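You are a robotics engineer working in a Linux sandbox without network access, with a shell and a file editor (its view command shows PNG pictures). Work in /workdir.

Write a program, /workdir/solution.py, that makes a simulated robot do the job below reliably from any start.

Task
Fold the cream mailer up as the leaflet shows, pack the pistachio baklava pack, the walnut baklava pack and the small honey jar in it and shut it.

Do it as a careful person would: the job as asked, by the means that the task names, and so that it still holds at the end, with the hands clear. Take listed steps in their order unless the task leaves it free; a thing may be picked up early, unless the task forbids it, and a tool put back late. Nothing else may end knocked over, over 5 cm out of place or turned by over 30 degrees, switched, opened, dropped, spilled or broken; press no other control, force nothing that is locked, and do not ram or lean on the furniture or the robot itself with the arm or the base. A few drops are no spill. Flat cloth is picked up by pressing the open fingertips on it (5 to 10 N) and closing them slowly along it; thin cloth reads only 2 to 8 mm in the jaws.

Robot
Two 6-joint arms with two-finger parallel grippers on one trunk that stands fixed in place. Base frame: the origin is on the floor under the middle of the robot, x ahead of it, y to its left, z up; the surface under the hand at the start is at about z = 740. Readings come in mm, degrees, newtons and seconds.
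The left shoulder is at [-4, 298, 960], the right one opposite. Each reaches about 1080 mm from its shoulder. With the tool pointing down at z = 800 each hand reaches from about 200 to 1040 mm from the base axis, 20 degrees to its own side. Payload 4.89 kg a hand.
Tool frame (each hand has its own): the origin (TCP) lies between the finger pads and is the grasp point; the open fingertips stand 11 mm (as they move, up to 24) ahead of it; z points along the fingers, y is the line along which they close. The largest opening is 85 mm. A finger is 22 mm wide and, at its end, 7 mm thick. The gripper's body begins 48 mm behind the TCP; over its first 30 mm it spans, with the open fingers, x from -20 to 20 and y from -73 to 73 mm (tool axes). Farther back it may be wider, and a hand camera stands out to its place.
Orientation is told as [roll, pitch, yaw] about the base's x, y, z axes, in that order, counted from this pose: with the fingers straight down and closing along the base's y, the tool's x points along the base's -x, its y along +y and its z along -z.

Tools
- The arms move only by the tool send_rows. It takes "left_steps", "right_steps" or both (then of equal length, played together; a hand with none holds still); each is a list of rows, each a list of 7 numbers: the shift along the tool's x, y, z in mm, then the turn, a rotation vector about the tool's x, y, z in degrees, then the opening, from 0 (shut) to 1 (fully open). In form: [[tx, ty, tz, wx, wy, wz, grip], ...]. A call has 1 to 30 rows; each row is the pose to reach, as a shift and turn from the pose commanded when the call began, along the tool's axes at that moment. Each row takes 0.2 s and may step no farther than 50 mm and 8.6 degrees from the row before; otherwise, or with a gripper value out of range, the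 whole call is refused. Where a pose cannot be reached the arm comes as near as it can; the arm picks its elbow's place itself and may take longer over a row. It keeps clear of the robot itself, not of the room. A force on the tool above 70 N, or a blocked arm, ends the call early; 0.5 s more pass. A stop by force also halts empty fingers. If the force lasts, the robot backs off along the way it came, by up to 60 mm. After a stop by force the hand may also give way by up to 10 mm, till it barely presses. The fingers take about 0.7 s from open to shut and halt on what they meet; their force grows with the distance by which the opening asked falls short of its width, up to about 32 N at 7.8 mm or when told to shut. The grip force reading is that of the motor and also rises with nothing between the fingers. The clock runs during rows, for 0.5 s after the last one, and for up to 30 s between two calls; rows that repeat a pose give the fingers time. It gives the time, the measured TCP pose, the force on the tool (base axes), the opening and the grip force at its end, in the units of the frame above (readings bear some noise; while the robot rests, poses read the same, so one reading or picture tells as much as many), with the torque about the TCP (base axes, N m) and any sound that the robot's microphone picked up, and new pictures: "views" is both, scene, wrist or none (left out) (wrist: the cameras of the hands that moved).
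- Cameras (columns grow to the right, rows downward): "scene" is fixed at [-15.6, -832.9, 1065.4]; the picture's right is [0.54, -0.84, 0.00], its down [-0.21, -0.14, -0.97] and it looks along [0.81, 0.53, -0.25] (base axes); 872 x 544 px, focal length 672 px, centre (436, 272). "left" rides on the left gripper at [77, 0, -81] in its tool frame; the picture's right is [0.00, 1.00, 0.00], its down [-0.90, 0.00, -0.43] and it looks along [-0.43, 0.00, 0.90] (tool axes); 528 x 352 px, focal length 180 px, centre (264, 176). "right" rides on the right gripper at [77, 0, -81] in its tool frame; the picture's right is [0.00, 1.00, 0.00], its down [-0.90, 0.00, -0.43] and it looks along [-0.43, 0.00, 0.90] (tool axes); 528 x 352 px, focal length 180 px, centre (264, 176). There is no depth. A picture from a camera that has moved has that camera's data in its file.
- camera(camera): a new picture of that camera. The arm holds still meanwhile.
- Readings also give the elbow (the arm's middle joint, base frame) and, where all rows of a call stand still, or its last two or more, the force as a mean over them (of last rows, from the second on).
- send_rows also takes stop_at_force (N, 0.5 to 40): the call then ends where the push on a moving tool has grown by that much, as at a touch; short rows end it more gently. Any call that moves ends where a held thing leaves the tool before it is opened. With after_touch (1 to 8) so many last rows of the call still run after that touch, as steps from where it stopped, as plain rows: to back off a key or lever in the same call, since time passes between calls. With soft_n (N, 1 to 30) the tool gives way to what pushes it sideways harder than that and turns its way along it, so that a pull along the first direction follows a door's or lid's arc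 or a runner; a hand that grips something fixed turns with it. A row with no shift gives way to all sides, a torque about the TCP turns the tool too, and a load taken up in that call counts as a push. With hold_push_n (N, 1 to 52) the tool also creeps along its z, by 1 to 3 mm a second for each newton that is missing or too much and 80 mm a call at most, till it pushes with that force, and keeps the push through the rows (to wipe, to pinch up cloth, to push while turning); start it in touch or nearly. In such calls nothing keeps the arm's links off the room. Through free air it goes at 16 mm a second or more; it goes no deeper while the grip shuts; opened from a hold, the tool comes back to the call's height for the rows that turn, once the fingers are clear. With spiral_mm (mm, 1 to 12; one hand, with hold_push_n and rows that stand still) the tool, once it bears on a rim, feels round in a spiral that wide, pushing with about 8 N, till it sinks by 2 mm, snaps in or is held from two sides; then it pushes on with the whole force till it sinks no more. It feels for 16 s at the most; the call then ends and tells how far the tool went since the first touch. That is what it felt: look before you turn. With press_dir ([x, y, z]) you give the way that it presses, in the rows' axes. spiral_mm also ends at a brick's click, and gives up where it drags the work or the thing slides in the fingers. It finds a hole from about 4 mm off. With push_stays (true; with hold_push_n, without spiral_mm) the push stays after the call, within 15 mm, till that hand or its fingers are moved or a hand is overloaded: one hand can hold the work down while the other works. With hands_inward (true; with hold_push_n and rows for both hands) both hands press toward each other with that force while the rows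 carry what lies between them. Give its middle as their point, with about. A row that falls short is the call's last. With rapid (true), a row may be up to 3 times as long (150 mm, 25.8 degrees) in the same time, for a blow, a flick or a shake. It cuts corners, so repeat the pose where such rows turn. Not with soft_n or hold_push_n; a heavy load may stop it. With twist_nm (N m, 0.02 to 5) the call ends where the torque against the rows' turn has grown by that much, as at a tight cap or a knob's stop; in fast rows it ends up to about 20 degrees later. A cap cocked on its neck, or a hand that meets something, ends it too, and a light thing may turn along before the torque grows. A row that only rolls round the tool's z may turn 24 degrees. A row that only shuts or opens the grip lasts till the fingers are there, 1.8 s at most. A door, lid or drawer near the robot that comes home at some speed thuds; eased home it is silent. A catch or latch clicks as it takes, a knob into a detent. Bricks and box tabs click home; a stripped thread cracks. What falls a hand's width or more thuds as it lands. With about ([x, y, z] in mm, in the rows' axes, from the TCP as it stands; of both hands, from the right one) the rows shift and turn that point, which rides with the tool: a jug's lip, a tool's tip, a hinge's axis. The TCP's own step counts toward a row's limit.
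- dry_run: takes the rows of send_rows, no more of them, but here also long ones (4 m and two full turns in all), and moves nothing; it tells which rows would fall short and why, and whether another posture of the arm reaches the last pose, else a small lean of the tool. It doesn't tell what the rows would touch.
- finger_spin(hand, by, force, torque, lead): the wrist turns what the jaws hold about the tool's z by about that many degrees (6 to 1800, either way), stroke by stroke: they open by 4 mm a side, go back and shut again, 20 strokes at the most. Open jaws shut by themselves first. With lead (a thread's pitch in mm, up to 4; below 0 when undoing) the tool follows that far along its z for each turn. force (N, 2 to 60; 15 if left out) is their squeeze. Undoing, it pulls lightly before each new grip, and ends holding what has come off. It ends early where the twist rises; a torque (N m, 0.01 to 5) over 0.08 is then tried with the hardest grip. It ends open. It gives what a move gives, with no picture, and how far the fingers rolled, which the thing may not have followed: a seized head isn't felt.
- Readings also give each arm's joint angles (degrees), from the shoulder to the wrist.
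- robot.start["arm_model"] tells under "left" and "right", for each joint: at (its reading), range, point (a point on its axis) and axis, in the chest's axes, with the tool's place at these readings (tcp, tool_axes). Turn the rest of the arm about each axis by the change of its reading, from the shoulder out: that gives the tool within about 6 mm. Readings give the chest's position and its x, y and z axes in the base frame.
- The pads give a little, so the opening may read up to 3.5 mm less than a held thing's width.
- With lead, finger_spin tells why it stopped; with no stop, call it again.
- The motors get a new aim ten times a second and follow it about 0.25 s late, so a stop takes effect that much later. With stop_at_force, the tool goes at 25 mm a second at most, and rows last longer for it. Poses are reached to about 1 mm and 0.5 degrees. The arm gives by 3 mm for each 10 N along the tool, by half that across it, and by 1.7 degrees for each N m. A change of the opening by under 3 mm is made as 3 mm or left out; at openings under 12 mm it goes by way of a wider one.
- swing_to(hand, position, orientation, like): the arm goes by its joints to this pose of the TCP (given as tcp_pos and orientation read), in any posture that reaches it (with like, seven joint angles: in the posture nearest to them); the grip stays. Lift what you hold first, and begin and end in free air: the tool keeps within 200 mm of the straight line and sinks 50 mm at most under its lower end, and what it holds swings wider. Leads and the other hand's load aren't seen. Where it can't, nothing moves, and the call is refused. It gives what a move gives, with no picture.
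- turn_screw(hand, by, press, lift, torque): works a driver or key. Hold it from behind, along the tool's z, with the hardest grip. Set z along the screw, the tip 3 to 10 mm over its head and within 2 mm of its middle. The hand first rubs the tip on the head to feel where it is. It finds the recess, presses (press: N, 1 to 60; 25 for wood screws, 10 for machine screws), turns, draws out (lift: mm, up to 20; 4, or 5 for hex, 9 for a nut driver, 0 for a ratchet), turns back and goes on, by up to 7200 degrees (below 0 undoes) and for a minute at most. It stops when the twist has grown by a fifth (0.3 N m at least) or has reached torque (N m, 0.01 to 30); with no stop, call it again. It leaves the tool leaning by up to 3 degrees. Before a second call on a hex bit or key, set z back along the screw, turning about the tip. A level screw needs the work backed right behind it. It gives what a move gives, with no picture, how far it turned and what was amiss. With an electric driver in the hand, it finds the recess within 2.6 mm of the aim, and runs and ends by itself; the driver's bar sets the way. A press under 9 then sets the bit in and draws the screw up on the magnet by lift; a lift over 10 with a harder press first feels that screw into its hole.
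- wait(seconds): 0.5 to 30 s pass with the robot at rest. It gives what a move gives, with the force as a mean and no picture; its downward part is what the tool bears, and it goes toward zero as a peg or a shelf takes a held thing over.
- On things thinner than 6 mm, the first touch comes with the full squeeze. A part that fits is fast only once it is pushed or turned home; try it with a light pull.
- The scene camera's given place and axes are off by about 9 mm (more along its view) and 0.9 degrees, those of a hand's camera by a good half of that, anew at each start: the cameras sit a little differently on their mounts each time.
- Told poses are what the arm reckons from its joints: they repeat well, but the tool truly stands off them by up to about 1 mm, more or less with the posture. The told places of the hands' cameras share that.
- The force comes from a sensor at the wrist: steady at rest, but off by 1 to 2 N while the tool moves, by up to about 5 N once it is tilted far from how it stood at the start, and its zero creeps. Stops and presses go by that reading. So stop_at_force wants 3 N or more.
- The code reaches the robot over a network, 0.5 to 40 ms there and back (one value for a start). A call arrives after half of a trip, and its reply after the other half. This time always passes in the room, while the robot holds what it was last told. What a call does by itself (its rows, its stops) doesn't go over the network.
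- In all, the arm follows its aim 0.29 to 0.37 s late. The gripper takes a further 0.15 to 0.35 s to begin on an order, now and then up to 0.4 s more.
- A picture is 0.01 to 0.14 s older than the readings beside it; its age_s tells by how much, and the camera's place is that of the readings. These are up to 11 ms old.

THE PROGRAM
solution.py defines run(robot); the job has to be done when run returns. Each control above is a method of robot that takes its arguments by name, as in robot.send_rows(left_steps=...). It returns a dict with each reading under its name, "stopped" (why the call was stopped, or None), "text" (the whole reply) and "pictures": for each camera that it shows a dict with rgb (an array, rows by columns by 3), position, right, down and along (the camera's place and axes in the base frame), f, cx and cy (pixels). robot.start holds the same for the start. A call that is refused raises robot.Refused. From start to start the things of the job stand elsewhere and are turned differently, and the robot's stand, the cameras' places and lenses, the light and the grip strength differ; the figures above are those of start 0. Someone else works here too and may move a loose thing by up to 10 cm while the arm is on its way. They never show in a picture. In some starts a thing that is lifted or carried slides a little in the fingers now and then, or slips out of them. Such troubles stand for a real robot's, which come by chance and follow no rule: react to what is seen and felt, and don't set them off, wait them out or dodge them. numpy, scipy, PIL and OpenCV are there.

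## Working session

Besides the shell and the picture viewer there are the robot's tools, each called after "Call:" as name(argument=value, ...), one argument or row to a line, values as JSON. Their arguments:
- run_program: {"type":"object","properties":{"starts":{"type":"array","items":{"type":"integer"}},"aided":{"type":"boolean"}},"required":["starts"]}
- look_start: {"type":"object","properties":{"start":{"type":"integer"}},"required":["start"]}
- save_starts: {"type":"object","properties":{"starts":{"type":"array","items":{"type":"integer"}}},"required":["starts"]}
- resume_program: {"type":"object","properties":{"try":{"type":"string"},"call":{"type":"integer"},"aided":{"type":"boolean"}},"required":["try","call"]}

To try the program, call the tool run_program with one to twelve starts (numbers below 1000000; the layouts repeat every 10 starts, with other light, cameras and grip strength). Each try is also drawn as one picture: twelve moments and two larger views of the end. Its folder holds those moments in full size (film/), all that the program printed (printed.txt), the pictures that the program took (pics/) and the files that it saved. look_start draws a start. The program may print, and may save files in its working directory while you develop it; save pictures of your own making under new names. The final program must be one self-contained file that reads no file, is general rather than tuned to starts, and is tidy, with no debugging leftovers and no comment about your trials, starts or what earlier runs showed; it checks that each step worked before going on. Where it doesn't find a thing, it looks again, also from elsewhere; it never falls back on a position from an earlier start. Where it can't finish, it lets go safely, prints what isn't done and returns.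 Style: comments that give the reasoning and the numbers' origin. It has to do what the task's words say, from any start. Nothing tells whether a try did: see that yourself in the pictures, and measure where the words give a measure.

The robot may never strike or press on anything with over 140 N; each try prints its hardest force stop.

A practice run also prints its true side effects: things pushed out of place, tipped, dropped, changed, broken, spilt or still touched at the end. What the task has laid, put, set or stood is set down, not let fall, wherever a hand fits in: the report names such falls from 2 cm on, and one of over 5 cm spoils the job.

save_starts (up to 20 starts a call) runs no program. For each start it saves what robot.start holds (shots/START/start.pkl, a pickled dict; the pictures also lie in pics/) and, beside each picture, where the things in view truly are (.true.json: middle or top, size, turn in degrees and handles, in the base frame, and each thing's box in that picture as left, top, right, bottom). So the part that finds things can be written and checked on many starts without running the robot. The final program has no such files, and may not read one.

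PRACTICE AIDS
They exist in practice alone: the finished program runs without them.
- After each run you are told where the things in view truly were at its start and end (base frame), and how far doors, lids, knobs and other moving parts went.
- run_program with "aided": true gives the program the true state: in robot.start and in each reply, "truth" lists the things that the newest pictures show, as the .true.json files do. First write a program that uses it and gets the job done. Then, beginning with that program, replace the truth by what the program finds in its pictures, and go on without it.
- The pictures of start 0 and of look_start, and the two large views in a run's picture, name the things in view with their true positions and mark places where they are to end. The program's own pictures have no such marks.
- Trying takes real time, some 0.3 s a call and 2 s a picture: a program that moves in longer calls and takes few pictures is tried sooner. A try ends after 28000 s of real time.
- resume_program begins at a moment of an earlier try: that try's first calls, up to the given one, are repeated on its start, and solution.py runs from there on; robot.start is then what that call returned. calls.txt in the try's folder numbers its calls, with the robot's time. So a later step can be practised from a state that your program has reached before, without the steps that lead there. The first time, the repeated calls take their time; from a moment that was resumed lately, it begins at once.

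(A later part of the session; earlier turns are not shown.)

```bash
cd /workdir; cat src/60_job.py
```

```text
# ---------------------------------------------------------------- the job

class Job(Carrier):
    """The leaflet's steps, the packing and the shutting."""

    side = 1    # the side from which the back wall is raised; the other hand faces the front

    def work(self, side, poses, gap=0, stride=12.0, **options):
        """Lead a hand through right-hand poses in the box frame, mirrored to its `side`."""
        return self.arms.move(HAND_OF[side], [(*self.in_base(side, *p[:2]), p[2] if len(p) > 2 else gap)
                                              for p in poses], stride, **options)

    def approach(self, side, pose, offset, gap=0):
        """Travel to a stand-off `offset` (box frame) from a pose."""
        self.travel(HAND_OF[side], *self.in_base(side, pose[0] + offset, pose[1]), gap)

    def leave(self, side, offset):
        self.arms.shift(HAND_OF[side], turn(Z, self.box[2]) @ (np.array(offset) * [side, 1, 1]))

    def edge_y(self, x=0.0):
        """Where the table's edge passes under the box frame's line at x."""
        a, b = relative(self.box, on_table(self.edge, [[0, 0, 0], [100, 0, 0]]))
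        return a[1] + (x - a[0]) * (b[1] - a[1]) / (b[0] - a[0])

    # ------------------------------------------------------------ to the table's edge

    def choose_place(self, places, poses, start, angles):
        """The (place, side) that leaves the arms most reach and the things most room.

        `places` are (pose, cost), `poses` gives the hands' poses there for a side. Also gives the
        points low over the table that the card and the hands will sweep.
        """
        things = cKDTree(np.vstack([thing_points(*item) for item in self.things.items()])[:, :2])
        card, options = card_points(angles), []
        card = card[card[:, 2] < 50][::3]
        for (place, cost), side in product(places, poses):
            grips = [(HAND_OF[s], self.in_base(s, *pose[:2], place)) for s, pose in poses[side]]
            spare = min(spare_reach(hand, *pose) for hand, pose in grips)
            if spare > -20:
                hands = np.vstack([hand_points(*pose, 0) for _, pose in grips])
                swept = np.vstack([hands[hands[:, 2] < TABLE + 50]] + [on_table(p, card) for p in glide(start, place, 8)[1:]])[:, :2]
                room = min(things.query(swept, distance_upper_bound=40)[0].min(), 40)
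                options.append((min(spare, 30) + 0.15 * min(spare, 70) + 0.6 * min(room, 25) - cost, place, side, swept, spare, room))
        if not options:
            raise Trouble('the arms reach no place to work at')
        print('place', max(options, key=first)[1:3], max(options, key=first)[4:])
        return max(options, key=first)[1:4]

    def choose_places(self):
        """Where to fold (at the table's edge) and where to pack and shut (wholly on the table)."""
        def by_edge(x, y, yaw=0):
            return np.r_[on_table(self.edge, [x, y, 0])[:2], self.edge[2] + yaw]

        here = relative(self.edge, on_table(self.box, np.zeros(3)))[0]
        places = [(by_edge(here + x, -EDGE_Y), 0.01 * abs(x)) for x in range(-200, 201, 10)]
        self.folding_place, self.side, swept = self.choose_place(places, {s: folding_poses(s) for s in HAND_OF}, self.box, {})
        here = relative(self.edge, on_table(self.folding_place, np.zeros(3)))[0]
        places = [(by_edge(here + x, 20 + abs(turn(Z, yaw)[1]) @ [OUTER_X, WALL_Y, 0], yaw), 0.03 * abs(x) + 0.1 * abs(yaw))
                  for x in range(-60, 61, 20) for yaw in range(-50, 51, 5)]
        self.packing_place, _, more = self.choose_place(places, {self.side: packing_poses(self.side)}, self.folding_place, UPRIGHT)
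        self.swept = cKDTree(np.vstack([swept, more]))

    def readiness(self, name, pose):
        """The least margin for leaving a thing at a pose until it is packed."""
        box = self.packing_place
        room = self.swept.query(thing_points(name, pose)[:, :2])[0].min()
        if room < 12:
            return -1
        return best_way(self.ways_on_table(name, pose, on_table(box, card_points(UPRIGHT))),
                        self.ways_in_box(name, box, self.side))[0]

    def ready_place(self, name):
        """A free spot beside the work, well within the reach of a hand that can also bring the thing there."""
        spots = [on_table(self.folding_place, [x, y, 0]) for x in range(-460, 461, 20) for y in range(20, 281, 20)]
        others = cKDTree(self.standing(without=name)[:, :2])
        radius = np.linalg.norm(THINGS[name][0][:, :2], axis=1).max()
        spots = [p for p in spots if self.swept.query(p[:2])[0] > radius + 25 and others.query(p[:2])[0] > radius + 35
                 and relative(self.edge, p)[1] > radius + 20]

        def merit(spot):        # hands reach best between 450 and 750 mm from their shoulders
            off = min(abs(norm((spot - SHOULDER[hand])[:2]) - 600) for hand in HANDS)
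            return -max(off, 150) - 0.3 * norm(spot[:2] - self.packing_place[:2])

        now = self.ways_on_table(name, self.things[name])
        hand = max(now, key=lambda key: now[key][0])[0]
        for spot in sorted(spots, key=merit, reverse=True):
            if self.bare(spot + np.vstack([np.c_[CIRCLE * r, 0 * CIRCLE[:, 0]] for r in np.arange(10, radius + 40, 12)])):
                pose = np.r_[spot[:2], np.degrees(np.arctan2(*(spot - SHOULDER[hand])[1::-1]))]
                goal = self.ways_on_table(name, pose)
                if max(way[0] for key, way in goal.items() if key[0] == hand) > 25 and self.readiness(name, pose) > 25:
                    return pose, goal
        raise Trouble(f'there is no place to put the {name} ready')

    def put_things_ready(self):
        """While the card still lies flat, move what is in its way or would be cut off by the upright lid."""
        for name in THINGS:
            for _ in range(3):
                print('ready?', name, self.readiness(name, self.things[name]))
                if self.readiness(name, self.things[name]) > 12:
                    break
                pose, goal = self.ready_place(name)
                print('  to', pose, relative(self.folding_place, on_table(pose, 0 * Z)))
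                hand, place = self.pick_up(name, goal)
                self.set_down(hand, name, *place, 45)
                self.things[name] = pose
                self.find(name, [self.arms.view(hand)])

    def slide_blank(self, target):
        """Slide and turn the flat blank under both fingertips, watching it follow."""
        arms, hand = self.arms, self.near_hand(target)
        side = 1 if hand == 'right' else -1
        self.park(OTHER[hand])
        # On the narrow side panels the table resists a turn less than the fingers' span can
        # give. Both fingertips must bear, so the hand leans only about their line.
        R = axes_from(leaning(Y, 8), -Y)
        pose = fingertip_on(np.array([TOP_X + 3, 12, CARD + 1]), -Z, R, 85), R
        self.approach(side, pose, 30 * Z, 85)
        self.work(side, [pose], 85, 15)
        arms.press(hand, 12)
        for _ in range(7):
            change = np.r_[target[:2] - self.box[:2], wrap(target[2] - self.box[2])]
            print('  change', change)
            if norm(change[:2]) < 1.5 and abs(change[2]) < 0.6:
                break
            tcp, R = arms.aim[hand]
            grasp = relative(self.box, tcp)
            ahead = change * [1.2, 1.2, 1]      # the card slips and lags by about a quarter
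            way = [(on_table(self.box + u * ahead, grasp), turn(Z, u * ahead[2]) @ R)
                   for u in np.linspace(0, 1, 5)[1:]]
            arms.move(hand, way, 8, rest=2, hold_push_n=12, press_dir=(R.T @ -Z).tolist(), push_stays=True)
            view = arms.view(hand)
            self.box, agreed = max((fit_blank(view, self.box + share * ahead) for share in (0.6, 0.75, 0.9)),
                                   key=lambda fit: fit[1])
            print('  agreed', agreed)
            if agreed < 0.1:
                break
        arms.shift(hand, 40 * Z)
        self.see_blank(hand)

    def bring_to_edge(self):
        """Flat card gives a finger no hold, so its front is slid out over the table's edge."""
        target = self.folding_place
        for _ in range(4):
            self.slide_blank(target)
            print('slid', self.box - target, self.edge_y(-135), self.edge_y(135))
            if max(abs(self.edge_y(x) - EDGE_Y) for x in (-135, 135)) < 4:
                return
        raise Trouble("the mailer is not at the table's edge")

    # ------------------------------------------------------------ steps 2 to 5: the walls

    def hold(self, side, pose, newtons=25):
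        """Pin the floor down with shut fingers: a crease takes ten times the mailer's weight."""
        self.approach(side, pose, -120 * pose[1][:, 2])
        self.work(side, [(pose[0] - 25 * pose[1][:, 2], pose[1]), (pose[0] + Z, pose[1])], stride=20)
        self.arms.press(HAND_OF[side], newtons)

    def release(self, side):
        """Take the load off straight up, so as not to drag the card, then back out."""
        hand = HAND_OF[side]
        tcp, R = self.arms.aim[hand]
        self.arms.fly(hand, [(tcp + k * Z, R) for k in (3, 6, 10)] + [(tcp + 20 * Z - 110 * R[:, 2], R)], 30)

    def overbend(self, side, keys, name, start, peak=163):
        """Push a wall over and let it come back; hand and wall give by some 13 degrees."""
        self.work(side, [pushing(keys, name, a) for a in np.linspace(start, peak, 24)])
        self.arms.wait(10)      # a crease held this long comes back 8 degrees less
        self.note('  peak')
        self.work(side, [pushing(keys, name, a) for a in np.linspace(peak - 6, 68, 12)])

    def raise_back_wall(self):
        side, arms = self.side, self.arms
        edge, under = self.edge_y(), pushing(BACK_KEYS, 'back', 42)
        self.approach(side, under, [110, 10, 40])
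        self.approach(-side, see_saw(edge, 0), [0, -10, 25], 85)
        self.work(-side, [see_saw(edge, tilt) for tilt in range(0, 38, 4)], 85, 6, rest=1)
        self.note('tipped')
        self.work(side, [(under[0] + [70, 10, 5], under[1]), under], rest=1)
        self.note('under')
        self.work(-side, [see_saw(edge, tilt) for tilt in range(30, -7, -4)], 85, 6)
        self.note('laid')
        arms.press(HAND_OF[-side], 28)
        self.note('held')
        self.overbend(side, BACK_KEYS, 'back', 46)
        self.note('rest')
        self.leave(side, [90, 30, 60])
        self.release(-side)
        self.angles.update({'back': 84, 'lid': -6, ('wing', side): 10, ('back ear', 1): -12, ('back ear', -1): -12})

    def raise_front_wall(self):
        side = self.side
        self.hold(side, FRONT_HOLD, 30)
        self.see_box(-side)
        under = pushing(FRONT_KEYS, 'front', -20)
        self.approach(-side, under, [0, -35, -5])
        self.work(-side, [under])
        self.overbend(-side, FRONT_KEYS, 'front', -10)
        self.leave(-side, [0, -50, 50])
        self.angles.update({'front': 84, ('front ear', 1): -12, ('front ear', -1): -12})
        self.see_box(-side)
        self.release(side)

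    def fold_ear(self, side, name):
        """Sweep an ear round with a fingertip; from 165 degrees it comes back to about 92."""
        entry = round_ear(name, EAR_KEYS[name][0][0])
        self.approach(side, entry, -55 * entry[1][:, 2])
        self.work(side, [round_ear(name, a) for a in np.linspace(EAR_KEYS[name][0][0], 148, 19)])
        self.arms.wait(2)
        tcp, R = round_ear(name, 58)
        self.work(side, [round_ear(name, a) for a in np.linspace(138, 58, 7)] + [(tcp - 100 * R[:, 2], R)], stride=20)
        self.angles[name, side] = 90

    def right_wall(self, name):
        """A crease stays wherever it is left within some 15 degrees, so a push sets a wall upright."""
        way = [pushing(WALL_KEYS[name], name, a) for a in (58, 70, 80, 88, 95)]
        away = [90, 30, 60] if name == 'back' else [0, -15, 50]
        self.approach(self.side, way[0], away)
        self.work(self.side, way, rest=2)
        self.note('  nudge')
        self.work(self.side, way[-2::-1])
        self.leave(self.side, away)
        self.note('  after')

    def roll_side(self, side):
        self.approach(side, SIDE_LIFT[0], [-10, -35, 10], 85)
        self.work(side, SIDE_LIFT + SIDE_OVER + SIDE_DOWN, stride=8)
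        self.work(side, SIDE_PINCH, stride=3, rest=4)
        self.note('pinched %.1f' % self.arms.gap(HAND_OF[side]))
        tcp, R, gap = jaws(75, 30, 8, 13, 20)
        self.work(side, [(tcp, R)], gap, rest=2)
        self.work(side, [(tcp - 85 * R[:, 2], R, gap), (STRIP_PRESS[0] + 10 * Z, STRIP_PRESS[1]), STRIP_PRESS], stride=20)
        print(self.arms.press(HAND_OF[side], 24, 11).get('heard'))
        self.note('pressed')
        self.leave(side, [0, 0, 40])
        self.angles.update({(name, side): 90 for name in ('outer', 'top', 'inner', 'front ear', 'back ear')})

    def fold_ears(self, side):
        self.hold(-side, FLOOR_HOLD, 32)
        self.see_box(side)
        for name in EAR_KEYS:
            self.fold_ear(side, name)
            self.see_box(side)

    # ------------------------------------------------------------ packing

    def move_box(self):
        """Draw the box by a side wall from the table's edge to where it is packed."""
        hand = HAND_OF[self.side]
        self.park(OTHER[hand])
        self.approach(self.side, WALL_GRIP, 60 * Z, WALL_GRIP[2])
        self.work(self.side, [WALL_GRIP, (*WALL_GRIP[:2], 4)], stride=15, rest=4)
        way = [self.in_base(self.side, *WALL_GRIP[:2], box) for box in glide(self.box, self.packing_place, 10)]
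        self.arms.move(hand, way, 8, rest=2)
        self.box = self.packing_place
        self.let_go(hand, WALL_GRIP[2])

    def nudge(self, start, end):
        side = self.side
        entry = nudging(start + 7)
        self.approach(side, entry, 65 * Z, entry[2])
        self.work(side, [entry], stride=12)
        self.work(side, [nudging(end)], stride=5, rest=2)
        self.note('nudged')
        self.work(side, [nudging(end + 4)])
        self.leave(side, 70 * Z)

    def pack(self, name):
        hand, place = self.pick_up(name, self.ways_in_box(name, self.box, self.side))
        self.set_down(hand, name, *place, 80)
        self.note('set')
        if name != JAR:
            self.park(HAND_OF[-self.side])
            self.nudge(*PACK_PLACES[name])

    # ------------------------------------------------------------ steps 6 and 7: wings, tuck and lid

    def together(self, poses, gaps):
        """Lead both hands through mirrored poses, one row each."""
        gaps = np.broadcast_to(gaps, len(poses))
        self.arms.play({hand: [(*self.in_base(side, *pose), gap) for pose, gap in zip(poses, gaps)]
                        for side, hand in HAND_OF.items()})

    def fold_wings(self):
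        """The least push slides the box, so the hands grip a wing each and bend them against each other."""
        path = [on_wing(*row) for row in finely(WING_PATH, 5)]
        tcp, R = astride_wing(5, self.angles['lid'])
        for side in HAND_OF:
            self.approach(side, (tcp, R), -45 * R[:, 2], 50)
        self.together([(tcp - back * R[:, 2], R) for back in (30, 15, 0, 0)], 50)
        self.together([(p, R) for p in np.linspace(tcp, path[0][0], 8)] + path[:1] * 3, np.r_[np.linspace(46, 14, 8), 0, 0, 0])
        self.note('gripped %.1f %.1f' % (self.arms.gap('left'), self.arms.gap('right')))
        self.together(path[1:] + path[-1:], 0)
        self.note('wings')
        self.angles.update({'lid': 50, ('wing', 1): 88, ('wing', -1): 88})

    def leave_wing(self, side):
        tcp, R = on_wing(*WING_PATH[-1])
        self.work(side, [(tcp, R)], 32, rest=2)
        self.work(side, [(tcp - 50 * R[:, 2], R), (tcp - 75 * R[:, 2] + 65 * X, R)], 32, 15)

    def lower_lid(self):
        """The lid would spring open, so one hand keeps its wing till the other bears on the lid."""
        side = self.side
        self.leave_wing(side)
        self.approach(side, on_lid(52, 52, -5, 18), [0, 10, 14])
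        self.work(side, [on_lid(52, 52, -5, 18)], rest=1)
        self.leave_wing(-side)
        self.note('on lid')
        self.work(side, [on_lid(a, 52, -5, 18) for a in range(56, 89, 4)])
        self.arms.press(HAND_OF[side], 7)
        self.angles['lid'] = 88
        self.note('lowered')

    def bend_tuck(self):
        side = self.side
        self.approach(-side, TUCK_OVER_WALL[0], 10 * Z)
        for k in range(1, len(TUCK_OVER_WALL), 5):
            self.work(-side, TUCK_OVER_WALL[k:k + 5], rest=1)
            self.note('bend %d' % k)
        self.leave(-side, [0, -45, 10])
        self.leave(side, [0, 25, 35])
        self.angles.update({'lid': 69, 'tuck': 27})
        self.note('bent')

    def crease_tuck(self):
        side = self.side
        self.approach(side, BACK_STOP, [10, 25, 25])
        self.work(side, [BACK_STOP], rest=1)
        self.approach(-side, TUCK_TOGGLE[0], [0, -10, 0])
        for pose in TUCK_TOGGLE:
            self.work(-side, [pose], stride=7, rest=1)
            self.note('toggle %s' % (pose[0] + pose[1] @ [-11, 0, 24])[1:])

    def tuck_in(self):
        side = self.side
        rows = finely(TUCK_PATH, 6)
        path = [on_tuck(*row, 25) for row in rows]
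        self.approach(-side, path[0], [0, -5, 5])
        for k in range(0, len(path), 3):
            self.work(-side, path[k:k + 3], rest=1)
            self.note('tuck %s' % rows[min(k + 2, len(path) - 1)])
        tcp, R = path[-1]
        self.work(-side, [(tcp - y * Y, R) for y in (5, 10, 15, 25)] + [(tcp - 25 * Y + 50 * Z, R)])
        self.note('off')
        self.leave(side, [20, 30, 60])

    def press_lid(self):
        side = -self.side
        self.work(side, [on_lid(55)], stride=20)
        self.work(side, [on_lid(a) for a in np.linspace(58, 90, 12)], rest=1)
        self.note('down')
        print(self.arms.press(HAND_OF[side], 10, 10).get('heard'))
        self.note('pressed')
        self.leave(side, 60 * Z)
        self.note('free')


def glide(start, end, count):
    """Poses on the table along a straight slide."""
    return start + np.outer(np.linspace(0, 1, count), np.r_[end[:2] - start[:2], wrap(end[2] - start[2])])


def folding_poses(side):
    """(hand's side, pose) for the most stretched and lowest poses at the table's edge."""
    tcp, R = pushing(BACK_KEYS, 'back', 42)
    poses = [(side, (tcp + [x, x / 7, 0], R)) for x in (0, 35, 70)] + [(side, pushing(BACK_KEYS, 'back', 60))]
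    tcp, R = round_ear('back ear', 58)
    return poses + [(s, pose) for s in (1, -1)
                    for pose in (FLOOR_HOLD, SIDE_LIFT[0], round_ear('back ear', -50), (tcp - 100 * R[:, 2], R))]


def packing_poses(side):
    """The same for packing and shutting."""
    poses = [(side, pose) for pose in (WALL_GRIP, nudging(-52), BACK_STOP)]
    poses += [(-side, pose) for pose in (SIDE_STOP, TUCK_TOGGLE[-1], on_lid(52))]
    return poses + [(s, pose) for s in (1, -1) for pose in (astride_wing(5, -10), on_wing(*WING_PATH[-1]))]
```

```bash
cd /workdir; cat src/30_vision.py src/35_items.py src/40_arms.py
```

```text
# ---------------------------------------------------------------- pictures

class View:
    """A picture, with its camera moved by `fix` (3 shifts, 3 turns, in the camera's axes).

    `hands` holds each hand's (TCP, axes, opening), so that what they hide is known.
    """

    def __init__(self, camera, picture, hands, fix=np.zeros(6)):
        self.picture = dict(picture)
        if camera in hands:     # tied to the TCP reading, so that eye and hand share their error
            self.picture['position'] = hands[camera][0] + hands[camera][1] @ CAMERA_MOUNT
        self.rgb = np.asarray(picture['rgb'], np.float32)
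        self.light = cv2.GaussianBlur(self.rgb[..., 0], (0, 0), 0.6)   # cream is brightest in red
        self.focus = picture['f']
        self.centre = np.array([picture['cx'], picture['cy']]) - 0.5
        self.correct(fix)
        hidden = np.zeros(self.light.shape, np.uint8)
        for hand, (tcp, R, gap) in hands.items():
            for middle, axes, half in gripper_parts(gap):
                corners = tcp + (middle + (BOX_CORNERS * half) @ axes.T) @ R.T
                if ((corners - self.eye) @ self.axes[2]).min() > 5:
                    pixels = self.project(corners).clip(-9999, 9999).astype(np.int32)
                    cv2.fillConvexPoly(hidden, cv2.convexHull(pixels), 1)
        hidden[[0, -1]] = hidden[:, [0, -1]] = 1
        self.room = cv2.distanceTransform(1 - hidden, cv2.DIST_L2, 3)

    def correct(self, fix):
        told = np.array([self.picture[k] for k in ('right', 'down', 'along')], float)
        self.eye = np.asarray(self.picture['position'], float) + fix[:3] @ told
        self.axes = cv2.Rodrigues(np.radians(fix[3:]))[0].T @ told

    def project(self, points):
        q = (points - self.eye) @ self.axes.T
        return q[..., :2] / np.maximum(q[..., 2:], 1.0) * self.focus + self.centre

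    def ground(self, pixels, height):
        """Where the rays through pixels meet the level `height` over the table."""
        flat = (np.asarray(pixels, float) - self.centre) / self.focus
        rays = flat @ self.axes[:2] + self.axes[2]
        return self.eye + rays * (TABLE + height - self.eye[2]) / np.minimum(rays[..., 2:], -1e-3)

    def shows(self, pixels, margin=7):
        """Which pixels lie `margin` inside the picture and as far from any hand."""
        rows, columns = self.room.shape
        at = np.round(np.clip(pixels, 0, [columns - 1, rows - 1])).astype(int)
        return self.room[at[..., 1], at[..., 0]] > margin

    def sample(self, image, pixels):
        at = np.clip(pixels, -9, 9999).astype(np.float32)
        return cv2.remap(image, at, None, cv2.INTER_LINEAR, borderMode=cv2.BORDER_REPLICATE)

    def edges(self, points, normals, reach):
        """For rim points, the steepest drop of light within `reach` pixels along the normal.

        Gives the pixels of the drops, the picture's normals there and which were found.
        """
        pixels = self.project(points)
        tangent = self.project(points + np.cross(Z, normals)) - pixels
        across = tangent[:, ::-1] * [1, -1] / (np.linalg.norm(tangent, axis=1, keepdims=True) + 1e-9)
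        across *= np.sign(((self.project(points + normals) - pixels) * across).sum(1))[:, None]
        steps = np.arange(-reach - 1, reach + 1.01, 0.25)
        light = self.sample(self.light, pixels[:, None] + across[:, None] * steps[:, None])
        drop = light[:, :-6] - light[:, 6:]
        best = drop.argmax(1)
        each = np.arange(len(best))
        found = (best > 0) & (best < drop.shape[1] - 1) & self.shows(pixels)
        found &= drop[each, best] > 0.08 * light[each, best] + 3
        best = best.clip(1, drop.shape[1] - 2)
        a, b, c = (drop[each, best + k] for k in (-1, 0, 1))
        offset = steps[best + 3] + 0.125 * (a - c) / np.minimum(a - 2 * b + c, -1e-6)
        return pixels + across * offset.clip(-reach, reach)[:, None], across, found


def robust_step(misfit, x, scale, prior):
    """One Gauss-Newton step on misfit(x) in pixels; misfits beyond `scale` count less and less."""
    def stacked(v):
        return np.concatenate([misfit(v), prior(v)])

    now = stacked(x)
    slope = np.array([(stacked(x + e * 1e-3) - now) / 1e-3 for e in np.eye(len(x))]).T
    weight = np.ones(len(now))
    n = len(now) - len(prior(x))
    weight[:n] = 1 / np.sqrt(1 + (now[:n] / scale) ** 2)
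    return x - np.linalg.lstsq(slope * weight[:, None], now * weight, rcond=None)[0]


CELL = 6.0      # mm a cell in the maps from above


def slope_map(view):
    """Grid over the work area, and at each cell the direction in which the light rises."""
    grid = np.stack(np.meshgrid(np.arange(250, 1350, CELL), np.arange(-900, 900, CELL)), -1)
    pixels = view.project(np.dstack([grid, np.full(grid.shape[:2], TABLE)]))
    light = cv2.GaussianBlur(np.log(view.sample(view.light, pixels) + 20), (0, 0), 1.0)
    slope = np.dstack(np.gradient(light)[::-1])
    seen = cv2.erode(view.shows(pixels).astype(np.uint8), np.ones((5, 5), np.uint8))
    # Capped, so that a faint edge in dim light counts as much as a glaring one.
    return grid, slope / np.hypot(np.linalg.norm(slope, axis=2), 0.04)[..., None] * seen[..., None]


def search_blank(view):
    """Pose at which the flat blank's rim best meets dark-to-light steps, and that match (0..1)."""
    grid, slope = slope_map(view)
    slope = cv2.GaussianBlur(slope.astype(np.float32), (0, 0), 1.0)
    half = int(300 / CELL)
    best = (-1, None)
    for yaw in range(-180, 180, 3):
        R = turn(Z, yaw)
        cells = np.round((RIM @ R.T)[:, :2] / CELL).astype(int) + half
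        stamp = np.zeros((2 * half + 1, 2 * half + 1, 2), np.float32)
        np.add.at(stamp, (cells[:, 1], cells[:, 0]), -(RIM_NORMALS @ R.T)[:, :2] / len(RIM))
        match = sum(cv2.filter2D(slope[..., k], -1, stamp[..., k], borderType=cv2.BORDER_CONSTANT)
                    for k in (0, 1))
        cell = np.unravel_index(match.argmax(), match.shape)
        best = max(best, (match[cell], (*grid[cell], yaw)), key=lambda b: b[0])
    return np.array(best[1]), best[0]


def rim_edges(view, pose, reach):
    return view.edges(on_table(pose, RIM), RIM_NORMALS @ turn(Z, pose[2]).T, reach)


def rim_misfit(view, pose, edges):
    pixels, across, found = edges
    return ((view.project(on_table(pose, RIM[found])) - pixels[found]) * across[found]).sum(1)


def fit_blank(view, pose):
    """Pose of the flat blank refined on its rim, and the share of the rim that agrees."""
    for reach in (10, 8, 6, 4, 3, 2, 2):
        edges, start = rim_edges(view, pose, reach), pose
        for _ in range(2):
            pose = robust_step(lambda p: rim_misfit(view, p, edges), pose, reach / 3,
                               lambda p: (p - start) / 30)
    return pose, (abs(rim_misfit(view, pose, edges)) < 1.5).sum() / len(RIM)


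def calibrate(views, poses):
    """A hand camera's fix and the blank's pose, from several views of the blank lying still.

    `poses` are the views' own fits. Also gives the worst view's median misfit in pixels.
    """
    told_error = np.array([5, 5, 5, 0.5, 0.5, 0.5])      # as stated for the hand cameras
    x = np.r_[poses[0], np.zeros(6)]

    def misfits(v):
        for view in views:
            view.correct(v[3:])
        return [rim_misfit(view, v[:3], e) for view, e in zip(views, edges)]

    for reach in (5, 4, 3, 2, 2, 1.5):
        edges = [rim_edges(view, pose, reach) for view, pose in zip(views, poses)]
        for _ in range(3):
            x = robust_step(lambda v: np.concatenate(misfits(v)), x, reach / 4,
                            lambda v: v[3:] / told_error)
        worst = max(np.median(abs(m)) if len(m) > 60 else 9 for m in misfits(x))
        poses = [x[:3]] * len(views)
    return x[3:], x[:3], worst


def find_table_edge(views, blank):
    """The table's edge nearest the robot, as a pose on it whose y points onto the table."""
    maps = [slope_map(view) for view in views]
    points = maps[0][0].reshape(-1, 2) - blank[:2]
    slope = sum(m[1] for m in maps).reshape(-1, 2)
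    near = np.linalg.norm(points, axis=1) < 500
    points, slope = points[near], slope[near]
    facing = np.degrees(np.arctan2(blank[1], blank[0])) - 90
    best = (-1, None)
    for yaw in facing + np.arange(-75, 75, 1.0):
        inward = turn(Z, yaw)[:2, 1]
        votes, bins = np.histogram(points @ inward, np.arange(-420, 0, CELL), weights=slope @ inward)
        spot = blank[:2] + inward * (bins[votes.argmax()] + CELL / 2)
        best = max(best, (votes.max(), (*spot, yaw)), key=lambda b: b[0])
    edge = np.array(best[1])
    line = np.outer(np.arange(-450, 450, 5.0), X)
    for reach in (8, 5, 3, 2, 2):
        hits = []
        for view in views:
            points = on_table(edge, line)
            pixels, _, found = view.edges(points, np.tile(-turn(Z, edge[2])[:, 1], (len(line), 1)), reach)
            found &= np.all([depth_in(p[3], relative(blank, points)) < -12 for p in PANELS.values()], axis=0)
            if found.any():
                hits.append(relative(edge, view.ground(pixels[found], 0))[:, :2])
        if sum(map(len, hits)) < 60:
            return None
        hits = np.vstack(hits)
        fit = least_squares(lambda k: k[0] + k[1] * hits[:, 0] - hits[:, 1], [0, 0], loss='cauchy').x
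        edge = np.r_[on_table(edge, fit[0] * Y)[:2], edge[2] + np.degrees(np.arctan(fit[1]))]
    return edge


# ---------------------------------------------------------------- the things to pack

def prism(outline, height):
    return np.array([(x, y, z) for x, y in outline for z in (0, height)], float)


CIRCLE = np.array([(np.cos(a), np.sin(a)) for a in np.radians(np.arange(0, 360, 15))])
PACK_SHAPE = prism([(44, 22), (-44, 22), (-44, -22), (44, -22)], 28)
JAR_SHAPE = prism(21 * CIRCLE, 33)
PISTACHIO, WALNUT, JAR = 'pistachio baklava pack', 'walnut baklava pack', 'small honey jar'
# name: (shape, hue, hue tolerance, least saturation): green, red and amber
THINGS = {PISTACHIO: (PACK_SHAPE, 110, 40, 0.25), WALNUT: (PACK_SHAPE, 0, 17, 0.38),
          JAR: (JAR_SHAPE, 42, 22, 0.42)}


def colour_mask(view, name, least):
    """Pixels of a thing's colour, once the grey of the table has taken out the colour cast."""
    rgb = cv2.GaussianBlur(view.rgb, (0, 0), 0.6)
    top = rgb.max(2)
    pale = (rgb.min(2) > 0.72 * top) & (top > 50) & (top < 235)
    if pale.any():
        grey = np.median(rgb[pale], axis=0)
        rgb = rgb * (grey.mean() / grey)
    hue, saturation, value = cv2.split(cv2.cvtColor(rgb, cv2.COLOR_RGB2HSV))
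    return (abs(wrap(hue - THINGS[name][1])) < THINGS[name][2]) & (saturation > least) & (saturation * value > 8)


def climb(score, x, strides):
    """Pattern search: the best x near the given one, and its score."""
    best = score(x)
    moves = np.vstack([np.eye(len(x)), -np.eye(len(x))])
    for stride in strides:
        for _ in range(12):
            higher, trial = max(((score(x + stride * m), x + stride * m) for m in moves), key=first)
            if higher <= best:
                break
            best, x = higher, trial
    return x, best


def fit_thing(view, name, blob, level):
    """Pose at which a thing standing at `level` best matches a blob of its colour, and the match."""
    zoom = 4                                # drawn finer than the pixels, for a smooth overlap
    corner = blob.min(0) - 40
    size = (blob.max(0) - corner + 41)[::-1]
    middle = view.ground(blob.mean(0), level + 15)[:2]

    def drawn(pixels):
        fine = np.round((pixels - corner + 0.5) * zoom - 0.5).clip(-9999, 9999).astype(np.int32)
        return cv2.fillConvexPoly(np.zeros(size * zoom, np.uint8), cv2.convexHull(fine), 1)

    def outline(pose, shape):
        return drawn(view.project(on_table(pose, shape + level * Z)))

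    if name != JAR:
        seen = drawn(np.vstack([blob + 0.25, blob - 0.25]))     # the hull covers the lettering too

        def overlap(pose):
            model = outline(pose, PACK_SHAPE)
            return np.count_nonzero(model & seen) / np.count_nonzero(model | seen)

        return climb(overlap, max((np.r_[middle, yaw] for yaw in range(0, 180, 15)), key=overlap), (6, 3, 1.5, 0.7, 0.3))

    # The jar's label is white: the jar is what is amber or brighter than the table round it.
    around = view.project(on_table([*middle, 0], np.c_[42 * CIRCLE, np.full(len(CIRCLE), level + 15)]))
    table = np.median(view.sample(view.light, around[None]))
    window = np.stack(np.meshgrid(*(np.arange(n * zoom) for n in size[::-1])), -1) / zoom + corner - 0.375
    seen = view.sample((colour_mask(view, JAR, 0.2) | (view.light > 1.22 * table)).astype(np.float32), window)

    def contrast(spot):
        jar, wider = (outline([*spot, 0], shape) for shape in (JAR_SHAPE, prism(27 * CIRCLE, 39) - 3 * Z))
        return cv2.mean(seen, jar)[0] - cv2.mean(seen, wider & (1 - jar))[0]

    spot, match = climb(contrast, middle, (6, 3, 1.5, 0.7))
    return np.r_[spot, 0], match


def find_thing(view, name, edge, level=0.0):
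    """Best (pose, match) of a thing standing on the table in this view, or None."""
    rows, columns = np.indices(view.light.shape)
    pixels = np.dstack([columns, rows])
    # The floor is brown like the honey, so what lies before the table's edge is left out.
    mask = colour_mask(view, name, THINGS[name][3]) & (relative(edge, view.ground(pixels, level))[..., 1] > 3)
    count, labels = cv2.connectedComponents(cv2.dilate(mask.astype(np.uint8), np.ones((2, 2), np.uint8)))
    fits = []
    for label in np.flatnonzero(np.bincount(labels[mask], minlength=count) > 9):
        blob = pixels[mask & (labels == label)]
        spot = view.ground(blob.mean(0), level)
        span = np.ptp(view.project(spot + THINGS[name][0]), axis=0).max()
        if norm(spot - view.eye) < 900 and 0.3 < np.ptp(blob, axis=0).max() / span < 1.7 and view.shows(blob, 1).all():
            fits.append(fit_thing(view, name, blob, level))
    return max((fit for fit in fits if fit[1] > (0.6 if name == JAR else 0.78)), key=lambda fit: fit[1], default=None)


def looks_like_table(view, points, edge):
    """Whether the picture has the table's own tint and about its brightness at all these points."""
    rgb = np.log(cv2.GaussianBlur(view.rgb, (0, 0), 1.2) + 12)
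    middle = relative(edge, points.mean(0))[0]
    around = view.project(on_table(edge, [(middle + x, y, 0) for x in range(-200, 201, 20) for y in range(20, 300, 20)]))
    table = np.median(view.sample(rgb, around[view.shows(around, 1)][None])[0], axis=0)
    change = view.sample(rgb, view.project(points)[None])[0] - table
    return np.ptp(change, axis=1).max() < 0.2 and -0.7 < change.mean(1).min() and change.mean(1).max() < 0.45


# ---------------------------------------------------------------- moving

def blend(hand, start, end, stride, degrees=8.0):
    """Poses from `start` to `end`, `stride` mm and `degrees` apart at most.

    The finger direction and the last joint are blended, so that joint never meets its stop.
    """
    (p0, R0), (p1, R1) = start, end
    spins = spin_of(hand, p0, R0), spin_of(hand, p1, R1)
    change = turn_vector(R0.T @ R1)
    count = int(max(1, np.ceil(norm(p1 - p0) / stride), np.ceil(norm(change) / degrees)))
    while True:
        poses = []
        for u in np.arange(1, count + 1) / count:
            p = p0 + (p1 - p0) * u
            if norm(change) < 20 and abs(spins[1] - spins[0]) < 90:
                poses.append((p, R0 @ cv2.Rodrigues(np.radians(change) * u)[0]))
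            else:
                along = unit(R0[:, 2] + (R1[:, 2] - R0[:, 2]) * u)
                poses.append((p, with_spin(hand, p, along, spins[0] + (spins[1] - spins[0]) * u)))
        turns = [norm(turn_vector(a[1].T @ b[1])) for a, b in zip([start] + poses, poses)]
        if max(turns) <= 8.3 or count > 200:        # a row may turn 8.6 degrees
            return poses
        count += 1 + count // 8


def distance_to_hand(points, tcp, R, gap):
    """Least distance from the points to the hand."""
    local = (points - tcp) @ R
    local = local[np.linalg.norm(local - [0, 0, -100], axis=1) < 230]
    least = 80.0
    for middle, axes, half in gripper_parts(gap) if len(local) else ():
        beyond = np.maximum(abs((local - middle) @ axes) - half, 0)
        least = min(least, np.sqrt((beyond ** 2).sum(1).min()))
    return least


def hand_points(tcp, R, gap):
    """Points on the hand: the corners of its parts and the thirds of their long edges."""
    spots = np.vstack([BOX_CORNERS, BOX_CORNERS * [1, 1, 1 / 3]])
    return tcp + np.vstack([m + (spots * half) @ axes.T for m, axes, half in gripper_parts(gap)]) @ R.T


class Arms:
    """The robot's controls in terms of base-frame poses (TCP, axes) and openings in mm."""

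    def __init__(self, robot):
        self.robot = robot
        self.readings = dict(robot.start)
        self.aim = {hand: self.pose(hand) for hand in HANDS}
        self.opening = {hand: min(self.gap(hand), 85.0) for hand in HANDS}
        self.load = {hand: None for hand in HANDS}      # points of what it carries, in tool axes
        self.fix = {camera: np.zeros(6) for camera in (*HANDS, 'scene')}

    def take(self, reply):
        self.readings.update({k: v for k, v in reply.items() if v is not None})
        return reply

    def pose(self, hand):
        tilt = Rotation.from_euler('xyz', self.readings[hand + '_orientation'], degrees=True)
        return np.array(self.readings[hand + '_tcp_pos'], float), tilt.as_matrix() @ TOOL_DOWN

    def gap(self, hand):
        return float(self.readings[hand + '_finger_gap'])

    def force(self, hand):
        return np.array(self.readings[hand + '_ft_force'], float)

    def view(self, camera, picture=None):
        if picture is None:
            picture = self.take(self.robot.camera(camera=camera))['pictures'][camera]
        hands = {hand: (*self.pose(hand), self.gap(hand)) for hand in HANDS}
        return View(camera, picture, hands, self.fix[camera])

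    def steps(self, hand, way, stride):
        """Rows (TCP, axes, opening) through poses (TCP, axes[, opening]), `stride` mm apart."""
        steps, here, opening = [], self.aim[hand], self.opening[hand]
        for tcp, R, *asked in way:
            part = blend(hand, here, (tcp, R), stride)
            openings = np.linspace(opening, asked[0] if asked else opening, len(part) + 1)[1:]
            steps += [(*pose, g) for pose, g in zip(part, openings)]
            here, opening = (tcp, R), openings[-1]
        return steps

    def play(self, steps, **options):
        """Send equally many rows for one hand or both, in as few calls as there may be."""
        done, total = 0, len(next(iter(steps.values())))
        while done < total:
            # A turn vector is only clear below 180 degrees, so a long turn takes two calls.
            end = next((i for i in range(done, total) if i - done == 30 or any(
                norm(turn_vector(self.aim[hand][1].T @ steps[hand][i][1])) > 160 for hand in steps)), total)
            for hand in steps:
                p0, R0 = self.aim[hand]
                options[hand + '_steps'] = [
                    np.r_[R0.T @ (p - p0), turn_vector(R0.T @ R), np.clip(g / 85, 0, 1)].tolist()
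                    for p, R, g in steps[hand][done:end]]
            reply = self.take(self.robot.send_rows(**options))
            stopped = reply['stopped']
            if stopped:
                row = re.search(r'stopped in row (\d+)', reply['text'])
                end = min(end, done + int(row.group(1))) if row else end
            for hand in steps:
                *aim, self.opening[hand] = steps[hand][end - 1]
                self.aim[hand] = self.pose(hand) if stopped or 'hold_push_n' in options else tuple(aim)
            done = total if stopped else end
            if 'left the tool' in str(stopped) and all(self.load[hand] is None for hand in steps):
                # Card that slides out from between the fingers passes for a lost load: go on from there.
                steps = {hand: self.steps(hand, rows[end - 1:end], 12) + rows[end:] for hand, rows in steps.items()}
                done, total = 0, min(map(len, steps.values()))
        return reply

    def move(self, hand, way, stride=20.0, rest=0, **options):
        """Go through poses, then stay for `rest` rows."""
        steps = self.steps(hand, way, stride)
        last = steps[-1] if steps else (*self.aim[hand], self.opening[hand])
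        return self.play({hand: steps + [last] * rest}, **options)

    def fly(self, hand, way, stride=45.0, rest=1):
        """Move through free air, where the pose reached is the best reckoning of the aim."""
        reply = self.move(hand, way, stride, rest)
        self.aim[hand] = self.pose(hand)
        return reply

    def wait(self, seconds):
        self.take(self.robot.wait(seconds=seconds))

    def grip(self, hand, opening):
        return self.move(hand, [(*self.aim[hand], opening)])

    def shift(self, hand, by, stride=20.0):
        tcp, R = self.aim[hand]
        return self.fly(hand, [(tcp + by, R)], stride)

    def press(self, hand, newtons, rows=7):
        """From just above the work, press down and keep pressing while the other hand moves."""
        down = (self.aim[hand][1].T @ -Z).tolist()
        return self.move(hand, [], rest=rows, hold_push_n=newtons, press_dir=down, push_stays=True)
```

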